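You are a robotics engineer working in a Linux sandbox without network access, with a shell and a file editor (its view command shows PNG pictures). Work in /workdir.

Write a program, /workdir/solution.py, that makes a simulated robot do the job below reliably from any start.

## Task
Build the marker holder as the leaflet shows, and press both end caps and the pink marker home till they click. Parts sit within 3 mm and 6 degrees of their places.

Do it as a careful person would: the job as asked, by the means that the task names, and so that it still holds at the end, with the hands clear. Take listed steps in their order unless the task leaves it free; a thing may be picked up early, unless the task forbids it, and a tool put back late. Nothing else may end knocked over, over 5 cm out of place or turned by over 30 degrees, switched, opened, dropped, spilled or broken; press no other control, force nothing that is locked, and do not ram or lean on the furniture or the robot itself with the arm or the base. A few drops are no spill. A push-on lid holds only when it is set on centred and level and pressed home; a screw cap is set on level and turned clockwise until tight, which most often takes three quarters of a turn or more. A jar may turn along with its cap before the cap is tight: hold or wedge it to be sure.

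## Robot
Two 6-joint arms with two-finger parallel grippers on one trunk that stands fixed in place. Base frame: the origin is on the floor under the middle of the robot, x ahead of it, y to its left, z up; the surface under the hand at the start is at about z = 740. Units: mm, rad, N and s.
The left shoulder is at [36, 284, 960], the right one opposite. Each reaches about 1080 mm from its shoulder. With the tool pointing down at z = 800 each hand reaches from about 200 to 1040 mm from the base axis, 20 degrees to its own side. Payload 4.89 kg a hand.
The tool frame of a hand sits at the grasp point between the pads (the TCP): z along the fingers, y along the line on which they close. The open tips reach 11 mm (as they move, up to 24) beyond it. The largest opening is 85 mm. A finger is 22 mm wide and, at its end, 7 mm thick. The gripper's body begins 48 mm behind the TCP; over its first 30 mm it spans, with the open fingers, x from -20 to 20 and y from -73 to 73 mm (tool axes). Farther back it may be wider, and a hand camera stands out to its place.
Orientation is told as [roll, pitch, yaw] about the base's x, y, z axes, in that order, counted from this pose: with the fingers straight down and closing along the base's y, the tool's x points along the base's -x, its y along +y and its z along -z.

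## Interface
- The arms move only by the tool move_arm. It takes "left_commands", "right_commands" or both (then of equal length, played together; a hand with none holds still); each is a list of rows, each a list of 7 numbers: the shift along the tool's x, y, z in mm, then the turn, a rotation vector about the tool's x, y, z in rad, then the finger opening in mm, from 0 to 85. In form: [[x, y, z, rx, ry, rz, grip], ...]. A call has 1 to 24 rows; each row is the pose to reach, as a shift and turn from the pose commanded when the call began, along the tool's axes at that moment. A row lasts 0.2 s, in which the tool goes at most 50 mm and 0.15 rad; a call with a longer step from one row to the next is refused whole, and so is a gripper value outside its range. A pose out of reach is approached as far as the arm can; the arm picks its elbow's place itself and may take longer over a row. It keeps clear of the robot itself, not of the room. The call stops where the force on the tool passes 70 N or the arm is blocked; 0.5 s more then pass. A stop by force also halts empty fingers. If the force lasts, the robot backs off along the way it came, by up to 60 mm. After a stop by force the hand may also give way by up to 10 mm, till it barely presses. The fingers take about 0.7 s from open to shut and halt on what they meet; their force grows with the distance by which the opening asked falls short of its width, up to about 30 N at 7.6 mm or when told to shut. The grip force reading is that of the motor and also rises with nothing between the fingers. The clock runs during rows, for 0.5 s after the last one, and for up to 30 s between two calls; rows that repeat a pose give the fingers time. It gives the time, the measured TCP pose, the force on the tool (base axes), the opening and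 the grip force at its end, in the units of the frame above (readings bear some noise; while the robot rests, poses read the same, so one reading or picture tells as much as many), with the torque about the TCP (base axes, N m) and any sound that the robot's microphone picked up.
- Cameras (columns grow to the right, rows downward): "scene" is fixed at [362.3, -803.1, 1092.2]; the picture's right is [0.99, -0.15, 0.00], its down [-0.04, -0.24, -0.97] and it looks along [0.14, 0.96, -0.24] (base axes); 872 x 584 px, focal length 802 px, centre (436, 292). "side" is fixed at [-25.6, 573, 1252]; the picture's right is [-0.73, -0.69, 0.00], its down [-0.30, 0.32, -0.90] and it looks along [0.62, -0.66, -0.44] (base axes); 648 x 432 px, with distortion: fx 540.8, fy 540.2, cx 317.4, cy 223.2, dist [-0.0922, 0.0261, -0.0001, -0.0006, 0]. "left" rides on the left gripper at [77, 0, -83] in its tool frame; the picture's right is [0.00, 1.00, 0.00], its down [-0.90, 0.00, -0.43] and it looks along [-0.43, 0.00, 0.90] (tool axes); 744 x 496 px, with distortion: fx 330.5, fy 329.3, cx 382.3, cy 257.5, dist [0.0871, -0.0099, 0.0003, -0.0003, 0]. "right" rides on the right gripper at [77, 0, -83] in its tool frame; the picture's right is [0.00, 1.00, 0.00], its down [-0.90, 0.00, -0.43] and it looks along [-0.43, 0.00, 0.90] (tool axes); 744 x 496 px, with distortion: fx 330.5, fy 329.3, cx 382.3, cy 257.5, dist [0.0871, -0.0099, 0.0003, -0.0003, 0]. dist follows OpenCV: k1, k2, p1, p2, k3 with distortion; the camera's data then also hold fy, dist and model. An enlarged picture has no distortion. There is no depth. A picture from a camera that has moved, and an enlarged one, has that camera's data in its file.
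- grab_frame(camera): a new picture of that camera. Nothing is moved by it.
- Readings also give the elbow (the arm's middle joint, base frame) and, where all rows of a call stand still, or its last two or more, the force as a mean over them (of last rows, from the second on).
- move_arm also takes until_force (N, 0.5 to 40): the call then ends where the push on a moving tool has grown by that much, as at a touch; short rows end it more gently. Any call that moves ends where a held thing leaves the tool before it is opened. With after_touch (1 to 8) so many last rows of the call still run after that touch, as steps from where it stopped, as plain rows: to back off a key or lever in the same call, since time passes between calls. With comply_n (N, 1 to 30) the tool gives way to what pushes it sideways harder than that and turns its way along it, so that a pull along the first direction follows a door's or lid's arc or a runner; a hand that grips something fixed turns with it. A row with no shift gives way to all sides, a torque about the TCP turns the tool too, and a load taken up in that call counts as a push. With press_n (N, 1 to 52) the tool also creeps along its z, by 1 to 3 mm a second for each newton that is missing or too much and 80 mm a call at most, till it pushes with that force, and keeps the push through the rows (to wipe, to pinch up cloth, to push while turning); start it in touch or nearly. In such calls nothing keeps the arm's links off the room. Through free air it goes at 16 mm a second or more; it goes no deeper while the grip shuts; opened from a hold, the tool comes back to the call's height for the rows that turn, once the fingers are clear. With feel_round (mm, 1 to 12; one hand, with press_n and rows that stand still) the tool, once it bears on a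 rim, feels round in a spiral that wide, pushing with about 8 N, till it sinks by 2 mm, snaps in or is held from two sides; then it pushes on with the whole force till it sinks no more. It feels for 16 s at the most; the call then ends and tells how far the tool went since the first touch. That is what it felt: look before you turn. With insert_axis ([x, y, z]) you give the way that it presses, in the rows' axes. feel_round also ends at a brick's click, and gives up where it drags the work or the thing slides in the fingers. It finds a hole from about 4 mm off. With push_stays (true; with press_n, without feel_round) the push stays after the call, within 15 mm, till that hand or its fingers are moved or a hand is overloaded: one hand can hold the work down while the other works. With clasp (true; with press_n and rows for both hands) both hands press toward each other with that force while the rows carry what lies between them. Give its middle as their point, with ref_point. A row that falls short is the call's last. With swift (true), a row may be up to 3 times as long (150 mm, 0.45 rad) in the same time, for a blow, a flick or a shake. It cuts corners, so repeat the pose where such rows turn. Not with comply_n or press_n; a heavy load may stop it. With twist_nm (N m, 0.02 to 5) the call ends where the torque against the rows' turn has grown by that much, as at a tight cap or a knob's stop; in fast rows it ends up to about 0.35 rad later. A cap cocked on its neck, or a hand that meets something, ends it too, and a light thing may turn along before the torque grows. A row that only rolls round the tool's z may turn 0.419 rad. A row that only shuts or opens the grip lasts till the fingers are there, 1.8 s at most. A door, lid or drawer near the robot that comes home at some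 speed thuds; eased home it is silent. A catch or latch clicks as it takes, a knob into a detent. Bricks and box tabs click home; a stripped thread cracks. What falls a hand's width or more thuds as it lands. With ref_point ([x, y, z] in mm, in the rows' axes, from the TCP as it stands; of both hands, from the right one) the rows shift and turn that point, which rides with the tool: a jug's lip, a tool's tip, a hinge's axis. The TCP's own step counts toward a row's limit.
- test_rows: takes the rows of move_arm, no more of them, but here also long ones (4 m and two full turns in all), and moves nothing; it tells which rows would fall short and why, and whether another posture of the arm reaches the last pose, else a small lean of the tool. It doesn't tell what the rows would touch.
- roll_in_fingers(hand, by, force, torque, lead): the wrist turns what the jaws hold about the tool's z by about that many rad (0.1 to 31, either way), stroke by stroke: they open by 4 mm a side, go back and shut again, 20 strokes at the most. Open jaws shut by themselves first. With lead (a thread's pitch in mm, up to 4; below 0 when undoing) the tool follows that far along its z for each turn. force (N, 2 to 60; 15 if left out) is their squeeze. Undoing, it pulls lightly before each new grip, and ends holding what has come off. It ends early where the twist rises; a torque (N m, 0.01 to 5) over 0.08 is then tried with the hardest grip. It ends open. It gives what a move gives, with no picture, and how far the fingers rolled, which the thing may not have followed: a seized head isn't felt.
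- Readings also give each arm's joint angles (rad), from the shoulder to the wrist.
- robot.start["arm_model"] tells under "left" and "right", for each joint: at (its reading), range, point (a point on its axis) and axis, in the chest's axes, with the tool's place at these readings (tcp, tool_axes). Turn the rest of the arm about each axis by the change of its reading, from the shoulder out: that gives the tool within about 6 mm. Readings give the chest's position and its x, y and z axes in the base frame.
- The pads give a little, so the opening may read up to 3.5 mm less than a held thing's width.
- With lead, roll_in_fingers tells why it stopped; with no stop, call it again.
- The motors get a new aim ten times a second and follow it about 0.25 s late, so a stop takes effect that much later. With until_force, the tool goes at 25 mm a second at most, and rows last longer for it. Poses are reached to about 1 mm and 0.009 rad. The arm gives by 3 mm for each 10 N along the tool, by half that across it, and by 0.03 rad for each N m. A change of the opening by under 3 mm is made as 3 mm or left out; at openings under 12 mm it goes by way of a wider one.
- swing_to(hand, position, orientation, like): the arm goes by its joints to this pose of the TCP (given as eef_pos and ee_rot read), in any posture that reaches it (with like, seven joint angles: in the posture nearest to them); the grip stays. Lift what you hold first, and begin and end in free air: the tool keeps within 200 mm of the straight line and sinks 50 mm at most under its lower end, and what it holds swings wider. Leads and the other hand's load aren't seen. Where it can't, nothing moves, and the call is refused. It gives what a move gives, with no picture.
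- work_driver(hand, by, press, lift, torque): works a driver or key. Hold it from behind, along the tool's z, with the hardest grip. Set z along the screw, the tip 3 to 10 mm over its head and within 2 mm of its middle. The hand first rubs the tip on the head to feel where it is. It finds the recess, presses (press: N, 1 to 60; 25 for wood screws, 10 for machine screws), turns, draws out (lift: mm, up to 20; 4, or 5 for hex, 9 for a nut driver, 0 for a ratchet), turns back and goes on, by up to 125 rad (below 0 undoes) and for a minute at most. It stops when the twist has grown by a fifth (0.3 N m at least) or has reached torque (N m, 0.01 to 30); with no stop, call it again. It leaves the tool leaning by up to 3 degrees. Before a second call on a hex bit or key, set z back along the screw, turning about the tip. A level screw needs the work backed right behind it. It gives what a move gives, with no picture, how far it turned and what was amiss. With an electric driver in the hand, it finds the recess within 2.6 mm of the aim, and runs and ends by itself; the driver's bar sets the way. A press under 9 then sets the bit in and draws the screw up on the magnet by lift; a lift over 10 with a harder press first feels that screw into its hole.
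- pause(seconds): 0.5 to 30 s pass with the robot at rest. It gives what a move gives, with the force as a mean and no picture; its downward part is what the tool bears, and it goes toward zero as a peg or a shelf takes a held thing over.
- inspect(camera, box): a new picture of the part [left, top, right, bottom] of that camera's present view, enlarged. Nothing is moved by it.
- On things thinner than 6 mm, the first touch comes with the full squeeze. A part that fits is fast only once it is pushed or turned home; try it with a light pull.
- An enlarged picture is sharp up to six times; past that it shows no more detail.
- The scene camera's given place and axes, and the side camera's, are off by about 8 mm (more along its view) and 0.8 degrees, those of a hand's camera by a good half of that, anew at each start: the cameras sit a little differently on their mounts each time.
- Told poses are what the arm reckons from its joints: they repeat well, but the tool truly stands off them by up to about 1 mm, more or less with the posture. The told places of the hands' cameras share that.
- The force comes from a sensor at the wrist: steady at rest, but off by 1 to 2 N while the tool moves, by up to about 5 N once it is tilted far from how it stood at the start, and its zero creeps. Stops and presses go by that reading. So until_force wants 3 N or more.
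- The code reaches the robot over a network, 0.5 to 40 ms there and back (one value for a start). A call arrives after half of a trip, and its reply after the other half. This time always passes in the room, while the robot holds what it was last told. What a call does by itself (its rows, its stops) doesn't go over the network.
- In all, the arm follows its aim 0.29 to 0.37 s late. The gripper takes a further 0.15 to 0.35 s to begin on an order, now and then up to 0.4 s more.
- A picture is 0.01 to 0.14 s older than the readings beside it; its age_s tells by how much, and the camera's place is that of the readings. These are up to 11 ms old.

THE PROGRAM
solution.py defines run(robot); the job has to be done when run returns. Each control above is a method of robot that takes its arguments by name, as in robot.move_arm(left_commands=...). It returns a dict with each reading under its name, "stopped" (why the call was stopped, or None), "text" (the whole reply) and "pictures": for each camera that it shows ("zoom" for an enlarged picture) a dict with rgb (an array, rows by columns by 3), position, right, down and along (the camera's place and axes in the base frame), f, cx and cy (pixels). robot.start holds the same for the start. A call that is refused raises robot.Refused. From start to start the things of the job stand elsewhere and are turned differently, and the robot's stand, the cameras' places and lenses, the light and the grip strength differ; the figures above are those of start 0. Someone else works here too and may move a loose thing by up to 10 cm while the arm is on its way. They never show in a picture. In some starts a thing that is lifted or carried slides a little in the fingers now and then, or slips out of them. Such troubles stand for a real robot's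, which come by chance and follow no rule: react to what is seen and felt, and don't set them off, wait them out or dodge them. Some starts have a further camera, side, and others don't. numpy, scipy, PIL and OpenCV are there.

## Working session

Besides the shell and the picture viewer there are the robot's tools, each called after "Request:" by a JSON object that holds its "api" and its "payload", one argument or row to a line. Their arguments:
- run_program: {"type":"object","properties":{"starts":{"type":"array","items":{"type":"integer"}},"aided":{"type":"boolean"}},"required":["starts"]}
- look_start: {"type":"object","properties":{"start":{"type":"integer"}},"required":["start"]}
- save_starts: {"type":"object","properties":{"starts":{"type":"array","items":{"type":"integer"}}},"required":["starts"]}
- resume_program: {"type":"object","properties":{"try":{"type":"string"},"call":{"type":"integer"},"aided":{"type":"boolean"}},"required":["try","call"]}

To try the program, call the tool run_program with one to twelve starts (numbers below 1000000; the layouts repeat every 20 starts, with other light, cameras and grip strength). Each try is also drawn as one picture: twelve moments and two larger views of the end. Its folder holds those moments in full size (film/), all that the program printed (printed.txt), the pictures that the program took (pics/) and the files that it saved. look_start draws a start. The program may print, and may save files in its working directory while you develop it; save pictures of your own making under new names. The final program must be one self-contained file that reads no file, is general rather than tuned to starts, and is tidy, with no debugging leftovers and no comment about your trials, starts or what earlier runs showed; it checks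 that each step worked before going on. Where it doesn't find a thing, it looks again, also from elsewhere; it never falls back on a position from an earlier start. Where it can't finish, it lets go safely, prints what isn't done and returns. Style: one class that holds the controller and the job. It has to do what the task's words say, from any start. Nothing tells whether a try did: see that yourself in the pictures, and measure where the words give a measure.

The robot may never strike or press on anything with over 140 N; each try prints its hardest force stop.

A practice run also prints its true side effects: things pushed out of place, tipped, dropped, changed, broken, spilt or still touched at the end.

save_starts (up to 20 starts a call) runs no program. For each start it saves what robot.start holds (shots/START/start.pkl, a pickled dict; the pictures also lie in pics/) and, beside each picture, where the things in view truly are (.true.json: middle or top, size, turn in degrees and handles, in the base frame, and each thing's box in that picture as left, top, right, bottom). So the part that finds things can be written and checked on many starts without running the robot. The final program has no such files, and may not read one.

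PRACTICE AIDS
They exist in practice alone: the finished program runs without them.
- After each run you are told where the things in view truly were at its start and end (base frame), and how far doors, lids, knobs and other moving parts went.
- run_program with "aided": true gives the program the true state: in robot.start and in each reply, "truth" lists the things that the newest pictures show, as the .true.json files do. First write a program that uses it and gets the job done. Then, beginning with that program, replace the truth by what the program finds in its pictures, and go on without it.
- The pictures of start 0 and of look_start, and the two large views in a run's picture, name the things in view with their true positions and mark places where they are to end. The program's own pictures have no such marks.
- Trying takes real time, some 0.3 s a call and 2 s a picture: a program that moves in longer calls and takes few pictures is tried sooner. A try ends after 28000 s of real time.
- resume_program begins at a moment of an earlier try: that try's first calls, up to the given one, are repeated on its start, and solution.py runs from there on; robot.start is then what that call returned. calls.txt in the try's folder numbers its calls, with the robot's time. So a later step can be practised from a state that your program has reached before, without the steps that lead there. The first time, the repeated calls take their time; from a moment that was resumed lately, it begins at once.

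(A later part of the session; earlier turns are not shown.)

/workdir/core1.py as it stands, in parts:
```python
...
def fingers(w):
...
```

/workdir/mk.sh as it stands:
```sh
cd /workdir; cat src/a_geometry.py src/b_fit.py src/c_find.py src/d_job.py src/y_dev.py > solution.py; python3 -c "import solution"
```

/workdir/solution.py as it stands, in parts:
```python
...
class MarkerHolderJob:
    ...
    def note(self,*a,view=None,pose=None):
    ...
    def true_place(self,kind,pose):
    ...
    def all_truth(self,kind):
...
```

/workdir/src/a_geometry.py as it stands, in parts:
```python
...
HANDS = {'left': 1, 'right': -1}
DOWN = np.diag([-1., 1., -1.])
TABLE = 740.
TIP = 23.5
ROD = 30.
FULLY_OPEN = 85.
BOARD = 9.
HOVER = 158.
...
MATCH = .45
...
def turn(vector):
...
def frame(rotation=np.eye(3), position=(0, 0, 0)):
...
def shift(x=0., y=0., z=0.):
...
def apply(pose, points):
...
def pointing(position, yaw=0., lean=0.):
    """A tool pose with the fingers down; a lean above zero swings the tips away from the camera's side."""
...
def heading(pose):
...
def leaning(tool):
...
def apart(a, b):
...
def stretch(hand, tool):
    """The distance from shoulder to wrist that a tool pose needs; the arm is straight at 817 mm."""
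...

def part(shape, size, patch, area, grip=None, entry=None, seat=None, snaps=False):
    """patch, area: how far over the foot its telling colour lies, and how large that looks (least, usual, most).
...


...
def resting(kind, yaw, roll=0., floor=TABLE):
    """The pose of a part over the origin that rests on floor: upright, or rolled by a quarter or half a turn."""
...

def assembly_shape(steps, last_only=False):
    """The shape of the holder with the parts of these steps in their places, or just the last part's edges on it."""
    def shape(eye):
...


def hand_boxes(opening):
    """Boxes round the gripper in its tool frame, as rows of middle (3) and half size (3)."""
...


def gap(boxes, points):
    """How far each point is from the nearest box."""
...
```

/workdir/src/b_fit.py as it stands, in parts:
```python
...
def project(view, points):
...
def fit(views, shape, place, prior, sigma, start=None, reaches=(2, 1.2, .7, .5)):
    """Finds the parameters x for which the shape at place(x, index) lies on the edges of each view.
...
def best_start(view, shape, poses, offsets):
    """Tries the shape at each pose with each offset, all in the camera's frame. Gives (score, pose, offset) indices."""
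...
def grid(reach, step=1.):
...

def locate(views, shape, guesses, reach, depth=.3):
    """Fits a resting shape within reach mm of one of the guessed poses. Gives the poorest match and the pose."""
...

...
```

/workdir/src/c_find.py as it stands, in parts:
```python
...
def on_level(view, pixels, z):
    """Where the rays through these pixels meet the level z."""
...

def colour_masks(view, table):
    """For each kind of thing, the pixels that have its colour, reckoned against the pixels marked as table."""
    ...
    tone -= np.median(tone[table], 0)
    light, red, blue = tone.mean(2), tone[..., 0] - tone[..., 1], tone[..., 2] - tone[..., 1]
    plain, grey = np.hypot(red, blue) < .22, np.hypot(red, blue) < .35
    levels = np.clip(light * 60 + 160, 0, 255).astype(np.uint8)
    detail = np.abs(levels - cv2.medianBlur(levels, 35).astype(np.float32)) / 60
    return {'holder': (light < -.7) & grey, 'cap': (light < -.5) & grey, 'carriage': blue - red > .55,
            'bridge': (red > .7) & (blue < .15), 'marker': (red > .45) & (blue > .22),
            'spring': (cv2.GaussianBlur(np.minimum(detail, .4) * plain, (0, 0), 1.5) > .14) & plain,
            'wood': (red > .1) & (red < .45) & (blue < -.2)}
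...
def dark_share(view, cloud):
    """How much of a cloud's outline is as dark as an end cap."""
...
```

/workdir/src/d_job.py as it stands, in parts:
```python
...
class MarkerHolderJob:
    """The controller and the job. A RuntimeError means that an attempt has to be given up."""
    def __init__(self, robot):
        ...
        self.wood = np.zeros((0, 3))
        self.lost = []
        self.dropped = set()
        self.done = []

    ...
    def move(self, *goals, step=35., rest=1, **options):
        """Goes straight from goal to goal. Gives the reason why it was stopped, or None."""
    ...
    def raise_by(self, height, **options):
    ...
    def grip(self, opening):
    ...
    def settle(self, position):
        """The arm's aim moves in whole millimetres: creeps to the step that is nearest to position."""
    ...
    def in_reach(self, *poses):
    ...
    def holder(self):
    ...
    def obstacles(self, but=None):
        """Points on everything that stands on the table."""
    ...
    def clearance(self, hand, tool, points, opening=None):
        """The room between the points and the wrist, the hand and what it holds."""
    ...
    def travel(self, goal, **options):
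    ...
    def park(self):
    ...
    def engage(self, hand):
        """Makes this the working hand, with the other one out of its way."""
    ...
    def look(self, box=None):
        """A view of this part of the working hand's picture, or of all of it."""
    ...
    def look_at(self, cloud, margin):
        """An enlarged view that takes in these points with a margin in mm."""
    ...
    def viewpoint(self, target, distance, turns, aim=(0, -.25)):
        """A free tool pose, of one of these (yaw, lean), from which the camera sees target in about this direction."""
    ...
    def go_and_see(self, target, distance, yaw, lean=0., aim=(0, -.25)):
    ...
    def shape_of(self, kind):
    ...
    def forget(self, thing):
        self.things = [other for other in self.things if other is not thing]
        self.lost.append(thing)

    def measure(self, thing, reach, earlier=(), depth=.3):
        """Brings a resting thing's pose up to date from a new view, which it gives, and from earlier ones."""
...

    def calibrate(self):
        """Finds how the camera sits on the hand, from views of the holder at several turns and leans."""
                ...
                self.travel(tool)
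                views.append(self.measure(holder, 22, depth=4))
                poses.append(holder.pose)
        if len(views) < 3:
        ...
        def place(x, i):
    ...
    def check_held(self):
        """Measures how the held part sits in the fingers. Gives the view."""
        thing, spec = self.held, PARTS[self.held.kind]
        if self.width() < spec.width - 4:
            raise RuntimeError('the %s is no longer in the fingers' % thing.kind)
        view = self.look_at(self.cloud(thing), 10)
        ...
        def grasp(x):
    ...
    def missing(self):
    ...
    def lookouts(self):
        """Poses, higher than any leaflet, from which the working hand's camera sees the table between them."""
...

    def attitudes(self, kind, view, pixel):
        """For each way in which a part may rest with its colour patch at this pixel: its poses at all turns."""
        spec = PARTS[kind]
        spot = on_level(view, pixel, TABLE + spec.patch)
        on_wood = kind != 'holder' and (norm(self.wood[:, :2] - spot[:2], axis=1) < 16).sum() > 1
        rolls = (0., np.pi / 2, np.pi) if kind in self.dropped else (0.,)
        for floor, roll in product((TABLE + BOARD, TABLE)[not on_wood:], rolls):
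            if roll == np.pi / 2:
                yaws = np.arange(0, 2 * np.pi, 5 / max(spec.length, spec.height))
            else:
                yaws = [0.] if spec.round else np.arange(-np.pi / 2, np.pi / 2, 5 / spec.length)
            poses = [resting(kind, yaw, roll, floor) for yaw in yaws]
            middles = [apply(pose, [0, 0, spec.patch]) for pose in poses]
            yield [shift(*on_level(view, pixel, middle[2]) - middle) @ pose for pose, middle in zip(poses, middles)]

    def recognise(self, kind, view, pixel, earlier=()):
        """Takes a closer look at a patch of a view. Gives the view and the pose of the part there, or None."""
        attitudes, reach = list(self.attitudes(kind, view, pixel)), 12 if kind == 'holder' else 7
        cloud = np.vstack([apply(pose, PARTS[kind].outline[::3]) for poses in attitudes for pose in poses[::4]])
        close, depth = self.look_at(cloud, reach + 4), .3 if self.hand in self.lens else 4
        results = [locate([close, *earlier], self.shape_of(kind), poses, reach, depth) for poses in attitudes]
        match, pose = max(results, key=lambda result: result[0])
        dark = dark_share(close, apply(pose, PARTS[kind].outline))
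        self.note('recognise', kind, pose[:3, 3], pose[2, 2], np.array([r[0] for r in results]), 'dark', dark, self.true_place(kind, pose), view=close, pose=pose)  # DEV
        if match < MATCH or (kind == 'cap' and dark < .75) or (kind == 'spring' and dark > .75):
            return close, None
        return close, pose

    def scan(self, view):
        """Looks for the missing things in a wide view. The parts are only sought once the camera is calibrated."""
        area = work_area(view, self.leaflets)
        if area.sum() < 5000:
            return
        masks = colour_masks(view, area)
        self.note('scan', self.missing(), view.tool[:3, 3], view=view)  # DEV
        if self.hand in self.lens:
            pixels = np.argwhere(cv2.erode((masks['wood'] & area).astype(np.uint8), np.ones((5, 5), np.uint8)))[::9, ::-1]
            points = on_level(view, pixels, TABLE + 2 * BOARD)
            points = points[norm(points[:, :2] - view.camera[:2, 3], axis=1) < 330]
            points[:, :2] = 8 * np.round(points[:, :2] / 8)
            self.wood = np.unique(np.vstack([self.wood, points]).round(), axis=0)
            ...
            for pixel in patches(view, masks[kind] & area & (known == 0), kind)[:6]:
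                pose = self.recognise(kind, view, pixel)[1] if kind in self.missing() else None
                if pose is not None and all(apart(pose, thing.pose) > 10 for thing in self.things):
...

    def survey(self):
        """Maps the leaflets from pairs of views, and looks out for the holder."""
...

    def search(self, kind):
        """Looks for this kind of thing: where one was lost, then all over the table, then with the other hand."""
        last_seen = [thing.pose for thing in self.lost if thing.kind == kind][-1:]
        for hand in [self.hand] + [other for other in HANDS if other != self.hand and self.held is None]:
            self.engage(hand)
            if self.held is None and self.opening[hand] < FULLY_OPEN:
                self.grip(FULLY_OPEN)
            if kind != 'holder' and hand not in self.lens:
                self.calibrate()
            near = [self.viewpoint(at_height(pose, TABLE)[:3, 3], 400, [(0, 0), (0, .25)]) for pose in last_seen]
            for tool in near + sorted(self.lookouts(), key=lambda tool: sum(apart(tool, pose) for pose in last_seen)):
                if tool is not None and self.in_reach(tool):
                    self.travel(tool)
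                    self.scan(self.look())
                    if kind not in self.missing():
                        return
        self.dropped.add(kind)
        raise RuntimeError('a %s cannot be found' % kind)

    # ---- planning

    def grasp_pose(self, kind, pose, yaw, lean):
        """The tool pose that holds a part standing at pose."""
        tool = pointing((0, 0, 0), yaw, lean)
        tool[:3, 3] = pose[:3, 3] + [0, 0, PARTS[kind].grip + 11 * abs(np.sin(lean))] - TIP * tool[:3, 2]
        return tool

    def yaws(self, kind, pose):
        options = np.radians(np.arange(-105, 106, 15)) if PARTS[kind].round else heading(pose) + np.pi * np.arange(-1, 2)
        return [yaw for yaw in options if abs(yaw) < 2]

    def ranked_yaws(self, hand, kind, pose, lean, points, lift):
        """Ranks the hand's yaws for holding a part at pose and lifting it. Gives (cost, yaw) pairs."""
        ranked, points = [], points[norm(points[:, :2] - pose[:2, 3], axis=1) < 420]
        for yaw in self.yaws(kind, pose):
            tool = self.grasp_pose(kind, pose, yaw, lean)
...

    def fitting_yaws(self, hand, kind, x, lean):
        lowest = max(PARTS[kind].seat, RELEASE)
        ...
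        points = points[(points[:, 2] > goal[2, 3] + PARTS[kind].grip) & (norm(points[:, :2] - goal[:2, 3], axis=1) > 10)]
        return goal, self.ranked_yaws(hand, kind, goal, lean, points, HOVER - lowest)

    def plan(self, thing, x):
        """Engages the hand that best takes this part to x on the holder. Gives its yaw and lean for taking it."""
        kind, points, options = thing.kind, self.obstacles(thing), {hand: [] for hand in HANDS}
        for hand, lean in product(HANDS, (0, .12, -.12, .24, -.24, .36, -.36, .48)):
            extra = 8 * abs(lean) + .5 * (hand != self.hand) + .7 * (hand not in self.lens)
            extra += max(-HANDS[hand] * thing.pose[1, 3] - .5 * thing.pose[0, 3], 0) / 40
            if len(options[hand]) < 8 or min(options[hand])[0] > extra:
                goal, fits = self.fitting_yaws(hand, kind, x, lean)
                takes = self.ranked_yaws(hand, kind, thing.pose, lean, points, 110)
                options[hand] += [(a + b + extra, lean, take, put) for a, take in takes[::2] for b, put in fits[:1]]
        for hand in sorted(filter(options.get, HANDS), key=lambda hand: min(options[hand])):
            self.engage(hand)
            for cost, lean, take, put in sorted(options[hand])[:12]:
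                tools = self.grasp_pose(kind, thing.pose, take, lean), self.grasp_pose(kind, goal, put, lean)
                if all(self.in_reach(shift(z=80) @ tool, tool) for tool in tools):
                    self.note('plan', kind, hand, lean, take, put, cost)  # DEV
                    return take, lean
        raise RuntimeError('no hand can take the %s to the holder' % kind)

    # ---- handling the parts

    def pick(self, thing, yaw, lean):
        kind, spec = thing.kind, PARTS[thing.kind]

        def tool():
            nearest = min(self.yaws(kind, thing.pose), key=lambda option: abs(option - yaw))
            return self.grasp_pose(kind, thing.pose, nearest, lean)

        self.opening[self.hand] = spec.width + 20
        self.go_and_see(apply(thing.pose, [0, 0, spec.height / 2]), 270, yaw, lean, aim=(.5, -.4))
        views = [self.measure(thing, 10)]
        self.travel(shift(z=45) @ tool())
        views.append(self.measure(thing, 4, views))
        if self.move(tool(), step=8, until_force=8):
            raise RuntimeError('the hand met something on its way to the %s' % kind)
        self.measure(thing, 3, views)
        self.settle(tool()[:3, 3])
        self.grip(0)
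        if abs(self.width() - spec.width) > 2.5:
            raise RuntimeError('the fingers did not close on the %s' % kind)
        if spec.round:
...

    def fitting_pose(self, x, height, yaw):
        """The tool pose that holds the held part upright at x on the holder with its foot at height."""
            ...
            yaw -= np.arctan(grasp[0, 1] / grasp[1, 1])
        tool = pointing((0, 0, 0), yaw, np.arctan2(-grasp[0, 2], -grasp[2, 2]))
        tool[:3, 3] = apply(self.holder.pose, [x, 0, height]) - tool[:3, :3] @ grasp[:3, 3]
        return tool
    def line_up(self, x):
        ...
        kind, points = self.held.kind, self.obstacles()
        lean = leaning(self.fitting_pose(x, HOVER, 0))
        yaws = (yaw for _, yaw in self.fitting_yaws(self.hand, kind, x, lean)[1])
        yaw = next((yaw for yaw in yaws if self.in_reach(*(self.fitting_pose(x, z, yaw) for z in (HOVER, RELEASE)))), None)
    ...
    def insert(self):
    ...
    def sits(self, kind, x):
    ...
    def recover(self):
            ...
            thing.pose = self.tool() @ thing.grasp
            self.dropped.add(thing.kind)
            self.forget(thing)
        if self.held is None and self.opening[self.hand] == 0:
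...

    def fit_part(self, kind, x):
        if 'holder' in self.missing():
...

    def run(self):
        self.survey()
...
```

View /workdir/my/a.png

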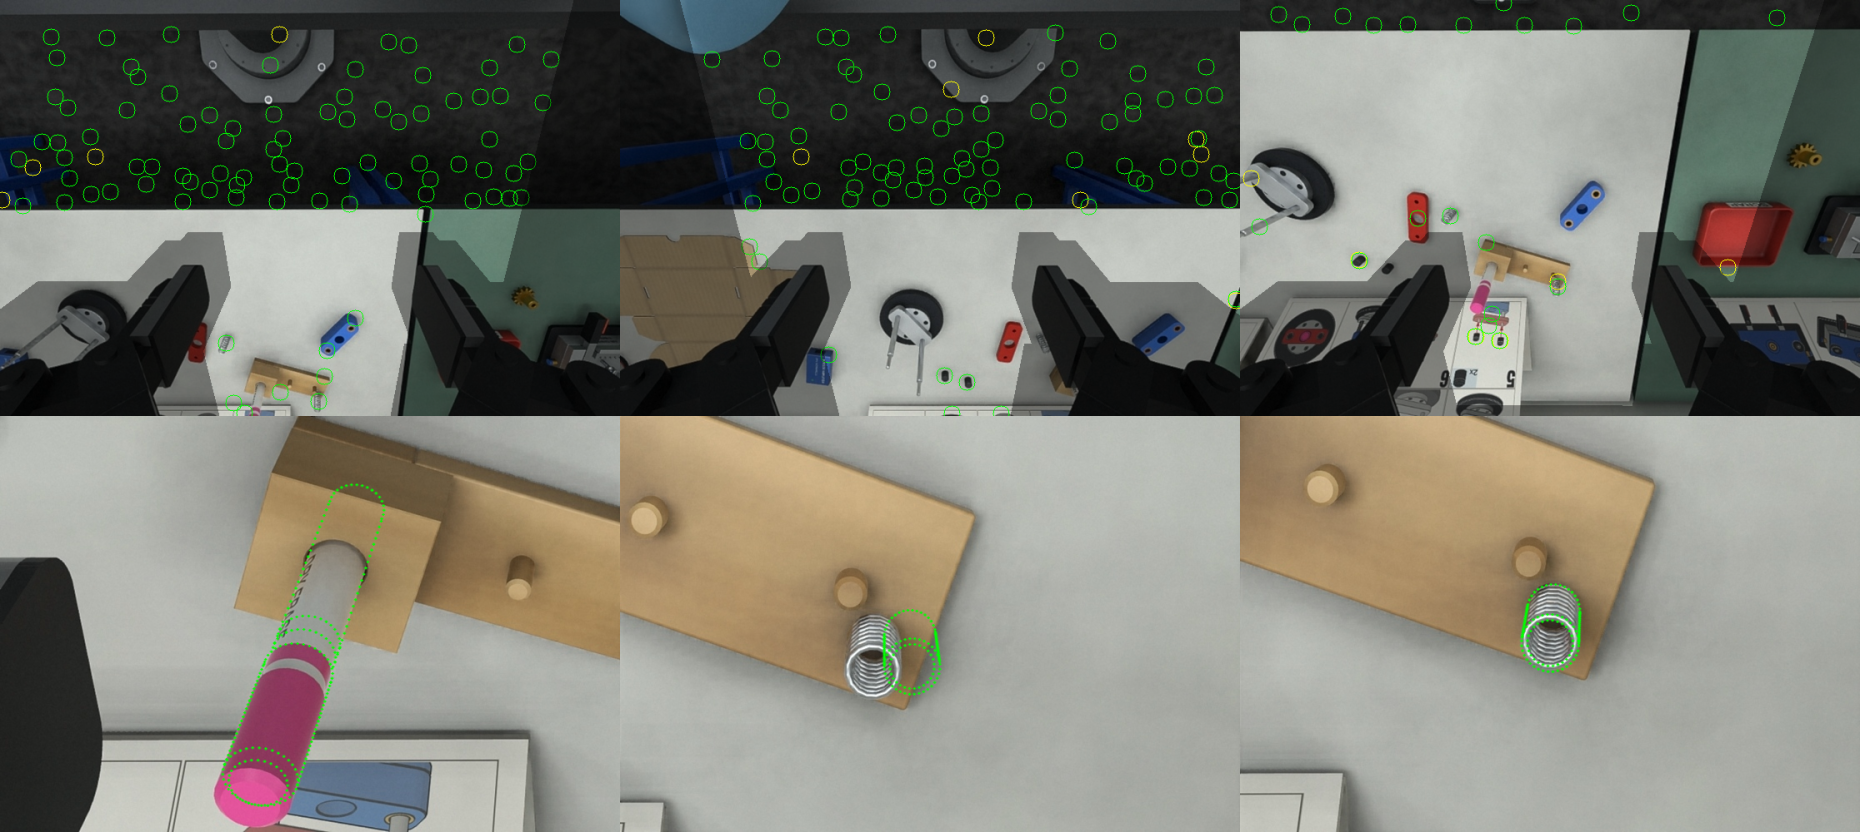

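```bash
cd /workdir; python3 - <<'EOF'
def sub(f,*pairs):
    s=open(f).read()
    for a,b in zip(pairs[::2],pairs[1::2]):
        if isinstance(a,tuple):
            i=s.index(a[0]); j=s.index(a[1],i) if a[1] else len(s); s=s[:i]+b+s[j:]
        else:
            assert s.count(a)==1,(s.count(a),a); s=s.replace(a,b)
    open(f,'w').write(s)
open('sub.py','w').write('''def sub(f,*pairs):
    s=open(f).read()
    for a,b in zip(pairs[::2],pairs[1::2]):
        if isinstance(a,tuple):
            i=s.index(a[0]); j=s.index(a[1],i) if a[1] else len(s); s=s[:i]+b+s[j:]
        else:
            assert s.count(a)==1,(s.count(a),a); s=s.replace(a,b)
    open(f,'w').write(s)
''')
sub('src/a_geometry.py',
("def hand_boxes(","def gap("),'''def tip(opening):
    """How far the fingertips reach beyond the TCP."""
    return np.sqrt(57 ** 2 - (opening / 2 - 6) ** 2) - 33.2


def hand_boxes(opening):
    """Boxes round the gripper in its tool frame, as rows of middle (3) and half size (3); the fingers' come last."""
    boxes = [(0, 0, -74, 20, 42, 26), (0, 0, -170, 38, 38, 72), (-40, 0, -102, 14, 20, 20), (68, 0, -101, 30, 15, 18)]
    inner, end = opening / 2, tip(opening)
    for side in (1, -1):
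        boxes += [(0, side * 48, -62, 19, 22, 20), (0, side * (inner + 17), end - 56, 17, 18, 15),
                  (0, side * (inner + 10), end - 24, 11.2, 4, 17), (0, side * (inner + 3.6), end - 19, 11.2, 3.7, 19)]
    return np.array(boxes, float)


''',
"def assembly_shape(",'''def middle_of(kind, pose):
    return apply(pose, [0, 0, PARTS[kind].height / 2])


def stands(pose):
    return pose[2, 2] > .9


def grasp_pose(kind, pose, yaw, lean, final_lean=None):
    """The tool pose that holds a part resting at pose; with a final lean, so that it can be set down at that lean."""
    spec, tool = PARTS[kind], pointing((0, 0, 0), yaw, lean)

    def half_size(direction):
        return (spec.height if abs(direction @ pose[:3, 2]) > .7 else spec.width) / 2

    lowest = spec.grip if stands(pose) and final_lean is None else 1.5
    tips = middle_of(kind, pose) + UP * (lowest + 11 * abs(np.sin(lean)) - half_size(UP))
    if final_lean is not None:
        up = tool[:3, :3] @ pointing((0, 0, 0), 0, final_lean)[2, :3]
        up = pose[:3, 2] if up @ pose[:3, 2] > .7 else up
        tips += up * (spec.grip - 7 + 11 * abs(np.sin(final_lean)) - half_size(up))
    tool[:3, 3] = tips - tip(span(kind, pose, tool)) * tool[:3, 2]
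    return tool


def span(kind, pose, tool):
    """A part's size between the fingers."""
    return PARTS[kind].length if abs(pose[:3, 0] @ tool[:3, 1]) > .7 else PARTS[kind].width


def grasp_yaws(kind, pose):
    """The hand's yaws at which it can close on a part: across it where it stands, else on its turning axis."""
    if PARTS[kind].round and abs(pose[2, 2]) > .7:
        return list(np.radians(np.arange(-105, 106, 15)))
    closing = pose[:3, 1] if stands(pose) else np.cross(UP, pose[:3, 2]) if PARTS[kind].round else pose[:3, 0]
    return [yaw for yaw in np.arctan2(-closing[0], closing[1]) + np.pi * np.arange(-1, 2) if abs(yaw) < 2.3]


def assembly_shape(''',
"DOWN = np.diag([-1., 1., -1.])\n","UP = np.array([0., 0., 1.])\nDOWN = np.diag([-1., 1., -1.])\n",
"TIP = 23.5\n","TIP = 23.5\nTURNING_LEANS = [(.66, .66 - np.pi / 2), (.66 - np.pi / 2, .66)]\n")
sub('src/b_fit.py',("def locate(",None),'''def locate(views, shape, guesses, reach, depth=.3, tilt=1e-5):
    """Fits a resting shape within reach mm of one of the guessed poses. Gives the poorest match and the pose."""
    cameras, offsets = [inv(view.camera) for view in views], grid(reach, max(1., reach / 14))
    ranked = best_start(views[0], shape, [cameras[0] @ guess for guess in guesses], offsets @ cameras[0][:3, :2].T)
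    sigma = [3, 3, depth, tilt, tilt, .1 if len(guesses) > 1 else 1e-5]
    reaches = (3, 2, 1.2, .7, .5) if len(views) > 1 else (2, 1.2, .7, .5)
    results = [(0., guesses[0])]
    for _, which, where in ranked[:3]:
        def pose(x):
            return frame(turn(x[3:]) @ guesses[which][:3, :3], guesses[which][:3, 3] + x[:3])

        x, match = fit(views, shape, lambda x, i: cameras[i] @ pose(x), [*offsets[where], 0, 0, 0, 0], sigma,
                       reaches=(6, 5, 4) * (tilt > .01) + reaches)
        results.append((match.min(), pose(x)))
    return max(results, key=lambda result: result[0])


''')
sub('src/c_find.py',
("def colour_masks(","    light, red, blue"),'''def colour_masks(view, area):
    """For each kind of thing, the pixels that have its colour, reckoned against the light table top within area."""
    tone = cv2.GaussianBlur(np.log(view.rgb.astype(np.float32) + 4), (0, 0), .8)
    colours = tone[area][::7]
    tone -= np.median(colours[colours.min(1) > np.percentile(colours.min(1), 90) - .4], 0)
''',
"    detail = np.abs(levels - cv2.medianBlur(levels, 35).astype(np.float32)) / 60\n",
"    around = cv2.medianBlur(levels, 35).astype(np.float32)\n    detail = np.minimum(np.abs(levels - around) / 60, .4) * plain * (around > 115)\n",
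"cv2.GaussianBlur(np.minimum(detail, .4) * plain, (0, 0), 1.5)","cv2.GaussianBlur(detail, (0, 0), 1.5)")
sub('src/d_job.py',
"        self.lost = []\n        self.dropped = set()\n","        self.spots = []\n        self.lost = []\n        self.disturbed = False\n        self.brought = False\n",
"        self.lost.append(thing)\n","        self.lost, self.disturbed = [middle_of(thing.kind, thing.pose)], True\n",
("    def measure(","    def calibrate("),'''    def locate(self, views, kind, guesses, reach):
        """Fits a thing to the views: more freely with an uncalibrated camera, or where it may lie propped up."""
        if self.hand not in self.lens:
            return locate(views, self.shape_of(kind), [shift(z=z) @ pose for pose in guesses for z in (-7, 0, 7)], reach, 4)
        fits = [locate(views, self.shape_of(kind), guesses, reach)]
        if kind == 'marker' and not stands(guesses[0]) and fits[0][0] < .7:
            fits.append(locate(views, self.shape_of(kind), guesses, reach, 10, .1))
        return max(fits, key=lambda result: result[0])

    def measure(self, thing, reach, earlier=()):
        """Brings a resting thing's pose up to date from a new view, which it gives, and from earlier ones."""
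        view = self.look_at(self.cloud(thing), reach + 4)
        turns = (0.,) if PARTS[thing.kind].round and abs(thing.pose[2, 2]) > .7 else (-.04, 0., .04)
        guesses = [frame(turn([0, 0, angle]) @ thing.pose[:3, :3], thing.pose[:3, 3]) for angle in turns]
        match, pose = self.locate([view, *earlier], thing.kind, guesses, reach)
        self.note('measure', thing.kind, pose[:3, 3], pose[:3, 3] - thing.pose[:3, 3], match, view=view, pose=pose)  # DEV
        if match < MATCH:
            self.forget(thing)
            raise RuntimeError('the %s is not where it was' % thing.kind)
        thing.pose = pose
        return view

''',
"                views.append(self.measure(holder, 22, depth=4))\n","                views.append(self.measure(holder, 20))\n",
"        if self.width() < spec.width - 4:\n            raise RuntimeError('the %s is no longer","        if self.width() < spec.width - 4:\n            raise RuntimeError('the %s is no longer",
("    def attitudes(","    def scan("),'''    def attitudes(self, kind, view, pixel):
        """For each way in which a part may rest with its colour patch at this pixel: its poses at all turns."""
        spec = PARTS[kind]
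        spot = on_level(view, pixel, TABLE + spec.patch)
        on_wood = kind != 'holder' and (norm(self.wood[:, :2] - spot[:2], axis=1) < 16).sum() > 1
        rolls = np.pi / 2 * np.arange(spec.attitudes if self.disturbed else 1)
        for floor, roll in product((TABLE + BOARD, TABLE)[not on_wood:], rolls):
            if roll == np.pi / 2:
                yaws = np.arange(0, 2 * np.pi, 5 / max(spec.length, spec.height))
            else:
                yaws = [0.] if spec.round else np.arange(-np.pi / 2, np.pi / 2, 5 / spec.length)
            poses = [resting(kind, yaw, roll, floor) for yaw in yaws]
            middles = [apply(pose, [0, 0, spec.patch]) for pose in poses]
            yield [shift(*on_level(view, pixel, middle[2]) - middle) @ pose for pose, middle in zip(poses, middles)]

    def recognise(self, kind, view, pixel, earlier=()):
        """Takes a closer look at a patch of a view. Gives the thing that is there, or None."""
        attitudes, reach = list(self.attitudes(kind, view, pixel)), 12 if PARTS[kind].height > 100 else 7
        cloud = np.vstack([apply(pose, PARTS[kind].outline[::3]) for poses in attitudes for pose in poses[::4]])
        close = self.look_at(cloud, reach + 4)
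        results = [self.locate([close, *earlier], kind, poses, reach) for poses in attitudes]
        match, pose = max(results, key=lambda result: result[0])
        dark = dark_share(close, apply(pose, PARTS[kind].outline))
        self.note('recognise' if match > .35 else 'rejected', kind, pose[:3, 3], 'up', pose[2, 2], np.array([r[0] for r in results]), 'dark', dark, self.true_place(kind, pose), view=close, pose=pose)  # DEV
        if match < MATCH or (kind == 'cap' and dark < .75) or (kind == 'spring' and dark > .75):
            return None
        return SimpleNamespace(kind=kind, pose=pose, sure=len(attitudes) == 1 or bool(earlier))

    def examine(self, thing):
        """Settles from two sides how a part rests."""
        kind, patch = thing.kind, apply(thing.pose, [0, 0, PARTS[thing.kind].patch])
        middle, distance = middle_of(kind, thing.pose), 190 + PARTS[kind].height / 2
        self.go_and_see(middle, distance, 0., aim=(.5, -.25))
        first = self.look_at(self.cloud(thing), 20)
        self.go_and_see(middle, distance, 0., aim=(0, .05))
        found = self.recognise(kind, first, project(first, apply(inv(first.camera), patch)), [first])
        if found is None:
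            self.forget(thing)
            raise RuntimeError('the %s is not where it was' % kind)
        thing.pose, thing.sure = found.pose, True

''',
("                pose = self.recognise(kind, view, pixel)[1]","    def survey("),'''                found = self.recognise(kind, view, pixel) if kind in self.missing() else None
                if found is not None and all(apart(found.pose, thing.pose) > 10 for thing in self.things):
                    self.things.append(found)
                    self.spots.append(found.pose[:2, 3])

''',
("    def search(","    def ranked_yaws("),'''    def search(self, kind):
        """Looks for what is missing: where a thing was lost, then all over the table; for this kind with both hands."""
        for hand in [self.hand] + [other for other in HANDS if other != self.hand and self.held is None]:
            self.engage(hand)
            if self.held is None:
                self.opening[hand] = FULLY_OPEN
            if hand not in self.lens and 'holder' not in self.missing():
                self.calibrate()
            near = [self.viewpoint(np.r_[place[:2], TABLE], 400, [(0, 0), (0, .25)]) for place in self.lost]
            far = sorted(self.lookouts(), key=lambda tool: sum(norm(tool[:3, 3] - place) for place in self.lost))
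            for tool in near + far:
                if tool is not None and self.in_reach(tool):
                    self.travel(tool)
                    self.scan(self.look())
                    if not self.missing() or (kind == 'holder' and kind not in self.missing()):
                        return
            if any(thing.kind == kind for thing in self.things):
                return
        self.disturbed = True
        raise RuntimeError('the %s cannot be found' % kind)

    # ---- planning

    def awkwardness(self, hand, tool, points, opening, lift):
        """A cost for having the hand at this pose and lifting it from there; infinite where it cannot be done."""
        need = max(stretch(hand, shift(z=z) @ tool) for z in (0, lift))
        if need > 808:
            return np.inf
        points = points[norm(points[:, :2] - tool[:2, 3], axis=1) < 480]
        room = min(self.clearance(hand, shift(z=z) @ tool, points, opening) for z in (0, 30, 60))
        crossing = max(-HANDS[hand] * tool[1, 3] - .5 * tool[0, 3], 0) / 40
        cost = .3 * abs(heading(tool)) + max(need - 740, 0) / 25 + max(20 - room, 0) ** 2 / 60 + crossing
        return cost if room > 2 else np.inf

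''',
("    def ranked_yaws(","    def fitting_yaws("),'''    def ranked_yaws(self, hand, kind, pose, points, lift, lean, final_lean=None):
        """Ranks the hand's yaws for holding a part at pose. Gives (cost, yaw) pairs."""
        ranked = []
        for yaw in grasp_yaws(kind, pose):
            tool = grasp_pose(kind, pose, yaw, lean, final_lean)
            ranked.append((self.awkwardness(hand, tool, points, min(span(kind, pose, tool) + 20, FULLY_OPEN), lift), yaw))
        return sorted(option for option in ranked if option[0] < np.inf)

''',
"self.ranked_yaws(hand, kind, goal, lean, points, HOVER - lowest)","self.ranked_yaws(hand, kind, goal, points, HOVER - lowest, lean)",
("    def plan(","    def fitting_pose("),'''    def plan(self, thing, x):
        """Engages the hand that best takes a standing part to x on the holder. Gives its yaw and lean, or None."""
        kind, points, options = thing.kind, self.obstacles(thing), {hand: [] for hand in HANDS}
        for hand, lean in product(HANDS, (0, .12, -.12, .24, -.24, .36, -.36, .48)):
            extra = 8 * abs(lean) + .5 * (hand != self.hand) + .7 * (hand not in self.lens)
            if len(options[hand]) < 8 or min(options[hand])[0] > extra:
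                goal, fits = self.fitting_yaws(hand, kind, x, lean)
                takes = self.ranked_yaws(hand, kind, thing.pose, points, 110, lean)
                options[hand] += [(a + b + extra, lean, take, put) for a, take in takes[::2] for b, put in fits[:1]]
        for hand in sorted(filter(options.get, HANDS), key=lambda hand: min(options[hand])):
            self.engage(hand)
            for cost, lean, take, put in sorted(options[hand])[:12]:
                tools = grasp_pose(kind, thing.pose, take, lean), grasp_pose(kind, goal, put, lean)
                if all(self.in_reach(shift(z=80) @ tool, tool) for tool in tools):
                    self.note('plan', kind, hand, lean, take, put, cost)  # DEV
                    return take, lean
        return None

    def plan_rearranging(self, thing):
        """Engages a hand that can turn a fallen part up, else one that can move the part. Gives yaw and leans."""
        kind, points, options = thing.kind, self.obstacles(thing), []
        if not stands(thing.pose) and PARTS[kind].length > FULLY_OPEN - 4:
            raise RuntimeError('the %s is too long to be turned over' % kind)
        poses = [thing.pose]
        if kind == 'spring' and not stands(thing.pose):
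            poses.append(thing.pose @ frame(DOWN, (0, 0, PARTS[kind].height)))
        leans = [(lean, None) for lean in (0, .25, -.25, .5, -.5)] + TURNING_LEANS * int(not stands(thing.pose))
        for hand, (index, pose), (lean, final) in product(HANDS, enumerate(poses), leans):
            for cost, yaw in self.ranked_yaws(hand, kind, pose, points, 60, lean, final):
                axis = pointing((0, 0, 0), yaw, lean)[:3, :3].T @ pose[:3, 2]
                if final is None or pointing((0, 0, 0), 0, final)[2, :3] @ axis > pose[2, 2] + .5:
                    cost += 6 + 3 * abs(lean) if final is None else 0
                    options.append((cost + 2 * (hand != self.hand), hand, index, yaw, lean, final))
        for cost, hand, index, yaw, lean, final in sorted(options, key=lambda option: option[0])[:16]:
            self.engage(hand)
            tool = grasp_pose(kind, poses[index], yaw, lean, final)
            if self.in_reach(shift(z=60) @ tool, tool):
                thing.pose = poses[index]
                self.note('rearrange', kind, hand, yaw, lean, final, cost)  # DEV
                return yaw, lean, final
        raise RuntimeError('no hand can take the %s' % kind)

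    # ---- handling the parts

    def pick(self, thing, yaw, lean, final_lean=None):
        kind, spec = thing.kind, PARTS[thing.kind]

        def tool():
            nearest = min(grasp_yaws(kind, thing.pose), key=lambda option: abs(option - yaw))
            return grasp_pose(kind, thing.pose, nearest, lean, final_lean)

        if self.hand not in self.lens:
            self.calibrate()
        width = span(kind, thing.pose, tool())
        self.opening[self.hand] = min(width + 20, FULLY_OPEN)
        self.go_and_see(middle_of(kind, thing.pose), 270, yaw, np.clip(lean, -.25, .25), aim=(.5, -.4))
        views = [self.measure(thing, 10)]
        self.travel(shift(z=45) @ tool())
        views.append(self.measure(thing, 4, views))
        if self.move(tool(), step=8, until_force=8):
            raise RuntimeError('the hand met something on its way to the %s' % kind)
        self.measure(thing, 3, views)
        self.settle(tool()[:3, 3])
        self.grip(0)
        if abs(self.width() - width) > 2.5:
            raise RuntimeError('the fingers did not close on the %s' % kind)
        thing.grasp = inv(self.tool()) @ thing.pose
        thing.grasp[1, 3] -= middle_of(kind, thing.grasp)[1]
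        thing.tries, self.held = 0, thing
        self.check_held()
        self.raise_by(40, step=10)

    def resting_lean(self, near):
        """The lean, close to near, at which the held part's axis is upright or level."""
        lean = np.arctan2(-self.held.grasp[0, 2], -self.held.grasp[2, 2])
        return lean + np.pi / 2 * np.round((near - lean) / (np.pi / 2))

    def put_down(self, lean):
        """Sets the held part down, at about this lean, on a free spot near the middle of the work."""
        thing, spec, points = self.held, PARTS[self.held.kind], self.obstacles()
        self.check_held()
        lean, opening = self.resting_lean(lean), min(self.width() + 20, FULLY_OPEN)
        spots = np.unique(np.round([(a + b) / 40 for a, b in product(self.spots, repeat=2)]) * 20, axis=0)
        room = norm(spots[:, None] - points[points[:, 2] < TABLE + 140, :2], axis=2).min(1)
        costs = np.maximum(110 - room, 0) / 15 + np.abs(spots - [520, 0]) @ [.004, .008]
        options = []
        for index, yaw in product(np.argsort(costs)[:10], np.arange(-1.6, 1.7, .4)):
            tool = pointing((0, 0, 0), yaw, lean)
            pose = tool @ thing.grasp
            outline = apply(pose, spec.outline)
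            tool[:3, 3] = np.r_[spots[index] - middle_of(thing.kind, pose)[:2], TABLE + .7 - outline[:, 2].min()]
            cost = costs[index] + self.awkwardness(self.hand, tool, points, opening, 60) + 2 * pose[0, 2]
            if cost < np.inf and self.clearance(self.hand, tool, points) > 8:
                options.append((cost, tool))
        tools = (tool for _, tool in sorted(options, key=lambda option: option[0])[:20])
        tool = next((tool for tool in tools if self.in_reach(shift(z=60) @ tool, tool)), None)
        if tool is None:
            raise RuntimeError('there is no place to set the %s down' % thing.kind)
        self.travel(shift(z=40) @ tool)
        self.check_held()
        self.move(shift(z=12) @ pointing(tool[:3, 3], heading(tool), self.resting_lean(lean)), step=10)
        self.raise_by(-20, step=1, rest=0, until_force=3.5)
        thing.pose, thing.sure, self.held = self.tool() @ thing.grasp, False, None
        self.note('put down', thing.kind, thing.pose[:3, 3], thing.pose[:3, 2], self.tool()[:3, 3] - tool[:3, 3])  # DEV
        self.disturbed = True
        self.grip(self.width() + 4)
        self.grip(opening)
        self.raise_by(60, step=10)

''',
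"        tool = pointing((0, 0, 0), yaw, np.arctan2(-grasp[0, 2], -grasp[2, 2]))\n","        tool = pointing((0, 0, 0), yaw, self.resting_lean(0))\n",
"        lean = leaning(self.fitting_pose(x, HOVER, 0))\n        yaws = (yaw for _, yaw in self.fitting_yaws(self.hand, kind, x, lean)[1])","        yaws = (yaw for _, yaw in self.fitting_yaws(self.hand, kind, x, self.resting_lean(0))[1])",
"            self.dropped.add(thing.kind)\n","",
("    def fit_part(","    def run("),'''    def take(self, kind, x):
        """Picks up a standing part of this kind for x; or brings one nearer to that, and holds nothing."""
        if self.missing():
            self.search(kind)
        thing = min((thing for thing in self.things if thing.kind == kind),
                    key=lambda thing: apart(thing.pose, self.holder.pose))
        if not thing.sure:
            self.examine(thing)
        plan = self.plan(thing, x) if stands(thing.pose) else None
        if plan is not None:
            self.pick(thing, *plan)
        else:
            yaw, lean, final_lean = self.plan_rearranging(thing)
            self.pick(thing, yaw, lean, final_lean)
            self.put_down(lean if final_lean is None else final_lean)

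    def advance(self, kind, x):
        """Does the next thing towards having this part in its place. Tells whether it is there."""
        if 'holder' in self.missing():
            self.search('holder')
        elif self.hand not in self.lens:
            self.calibrate()
        elif self.held is not None and (self.held.tries > 1 or self.held.grasp[2, 2] > -.85):
            self.put_down(leaning(self.tool()))
        elif self.held is not None:
            self.held.tries, self.brought, self.sounds = self.held.tries + 1, True, ''
            self.line_up(x)
            self.insert()
        elif self.brought and self.sits(kind, x):
            if PARTS[kind].snaps and 'snap' not in self.sounds:
                self.press_with_fingertips(kind, x)
            return True
        else:
            self.brought = False
            self.take(kind, x)
        return False

    def do_step(self, kind, x):
        self.brought = False
        for _ in range(24):
            try:
                if self.advance(kind, x):
                    self.done.append((kind, x))
                    return True
            except (RuntimeError, self.robot.Refused) as trouble:
                print('Trying again:', trouble)
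                self.note('FAIL', trouble, self.tool()[:3, 3])  # DEV
                self.recover()
                self.all_truth(kind)  # DEV
        return False

''')
sub('src/a_geometry.py',
("def part(","STEPS ="),'''def part(shape, size, patch, area, attitudes, grip=None, entry=None, seat=None, snaps=False):
    """patch, area: how far over the foot its telling colour lies, and how large that looks (least, usual, most).
    attitudes: in how many of upright, on its side and upside down it may rest and be told apart.
    grip: the fingertips' height over the foot. entry, seat: the foot's height where it meets the holder and ends."""
    length, width, height = size
    return SimpleNamespace(shape=shape, length=length, width=width, height=height, patch=patch, area=area,
                           attitudes=attitudes, grip=grip, entry=entry, seat=seat, snaps=snaps, round=length < 20,
                           outline=shape(np.array([400., 0, 400]))[0][::2, :3])


PARTS = {
    'holder': part(holder_shape, (108, 108, 132), 8, (6000, 9300, 14000), 1),
    'carriage': part(carriage_shape, (80, 26, 24), 12, (900, 2200, 5000), 3, grip=7, entry=132, seat=70),
    'bridge': part(bridge_shape, (84, 28, 10), 5, (600, 2300, 4000), 2, grip=2, entry=132, seat=112),
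    'marker': part(marker_shape, (17.5, 17.5, 118), 98, (130, 500, 2200), 2, grip=88, entry=122, seat=75, snaps=True),
    'cap': part(cap_shape, (14, 14, 15), 7.5, (80, 220, 600), 3, grip=3.5, entry=132, seat=122, snaps=True),
    'spring': part(spring_shape, (12.4, 12.4, 36), 18, (50, 350, 1300), 2, grip=22, entry=132, seat=34),
}
''')
EOF
cat > src/x_exp.py <<'EOF'

def run(robot):
    J=MarkerHolderJob(robot)
    J.survey(); J.calibrate(); J.search('spring')
    for kind,turns in (('cap',2),('carriage',2)):
        thing=min((t for t in J.things if t.kind==kind),key=lambda t:abs(t.pose[1,3]-50))
        for k in range(turns):
            spec=PARTS[kind]; pts=J.obstacles(thing); opts=[]
            if kind=='carriage' and k==0:
                y0=heading(thing.pose)+np.pi/2; yaws=[y for y in y0+np.pi*np.arange(-2,3) if abs(y)<2.3]
            else: yaws=grasp_yaws(kind,thing.pose)
            for lean,final in TURNING_LEANS:
                for yaw in yaws:
                    axis=pointing((0,0,0),yaw,lean)[:3,:3].T@thing.pose[:3,2]
                    if pointing((0,0,0),0,final)[2,:3]@axis<thing.pose[2,2]-.5:
                        opts.append((J.awkwardness('left',grasp_pose(kind,thing.pose,yaw,lean,final),pts,min(spec.length+20,85),60),yaw,lean,final))
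            c,yaw,lean,final=min(opts); J.note('exp',kind,c,yaw,lean,final)
            g=globals(); old=g['grasp_yaws']
            if kind=='carriage' and k==0: g['grasp_yaws']=lambda kind,pose:[yaw]
            J.pick(thing,yaw,lean,final); g['grasp_yaws']=old
            J.put_down(final); want=thing.pose.copy(); J.all_truth(kind)
            try: J.examine(thing)
            except RuntimeError as e: J.note('FAIL',e); J.things.append(thing)
            for yaw in (1.2,-1.2):
                J.go_and_see(middle_of(kind,thing.pose),170,yaw,0,aim=(0,.05)); v=J.look_at(J.cloud(thing),8); J.note('look',kind,view=v,pose=thing.pose)
            if thing.pose[:3,2]@want[:3,2]<.8: J.note('WRONG attitude'); thing.pose=want
    J.park()
EOF
sh mk.sh; cat src/x_exp.py >> solution.py
```

```text
(no output)
```

Request:
{"api": "run_program", "payload": {
  "starts": [0],
  "aided": true
}}

```text
start 0: the program ran to its end; ended at 260 s after 269 calls; force stops 0; side effects: none; picture: runs/014_start0/film.png
truly, at the start (base frame, mm): holder base middle [550.0, -17.0, 806.0], turned 113.0 degrees; coil spring middle [454.0, 73.0, 758.0], turned 29.0 degrees; coil spring middle [390.0, 106.0, 758.0], turned 61.0 degrees; blue carriage middle [488.0, 246.0, 752.0], turned -96.0 degrees; red bridge middle [603.0, -180.0, 745.0], turned -6.0 degrees; end cap middle [370.0, 62.0, 747.0], turned -16.0 degrees; end cap middle [569.0, -120.0, 747.0], turned 96.0 degrees; pink marker middle [590.0, 113.0, 808.0], turned -103.0 degrees; sensor amplifier middle [598.0, -335.0, 748.0], turned -10.0 degrees; peg board middle [601.0, 161.0, 757.0], turned -103.0 degrees; brown mailer left lid wing middle [593.0, -436.0, 741.0], turned to 0.0 degrees (shut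 90.0, open 0.0); brown mailer left back ear middle [517.0, -432.0, 741.0], turned to 0.0 degrees (shut 90.0, open 0.0); mailer leaflet middle [847.0, -530.0, 873.0], turned -90.0 degrees; brown mailer tuck flap middle [664.0, -530.0, 741.0], turned to -0.0 degrees (shut 90.0, open 0.0); brown mailer left inner wall middle [444.0, -358.0, 741.0], turned to -0.0 degrees (shut 90.0, open 0.0); brown mailer lid middle [593.0, -530.0, 741.0], turned to -0.0 degrees (shut 90.0, open 0.0)
truly, at the end (base frame, mm): 
truly, parts that move: brown mailer left lid wing turns from 90 (shut) to 0 (open) degrees: 0 at the start, 0 to 0 on the way, 0 at the end; brown mailer left back ear turns from 90 (shut) to 0 (open) degrees: 0 at the start, 0 to 0 on the way, 0 at the end; brown mailer tuck flap turns from 90 (shut) to 0 (open) degrees: -0 at the start, -0 to -0 on the way, -0 at the end; brown mailer left inner wall turns from 90 (shut) to 0 (open) degrees: -0 at the start, -0 to -0 on the way, -0 at the end; brown mailer lid turns from 90 (shut) to 0 (open) degrees: -0 at the start, -0 to -0 on the way, -0 at the end; brown mailer front wall turns from 90 (shut) to 0 (open) degrees: 0 at the start, 0 to 0 on the way, 0 at the end; brown mailer left front ear turns from 90 (shut) to 0 (open) degrees: -0 at the start, -0 to -0 on the way, -0 at the end; brown mailer left outer wall turns from 90 (shut) to 0 (open) degrees: -0 at the start, -0 to -0 on the way, -0 at the end
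```

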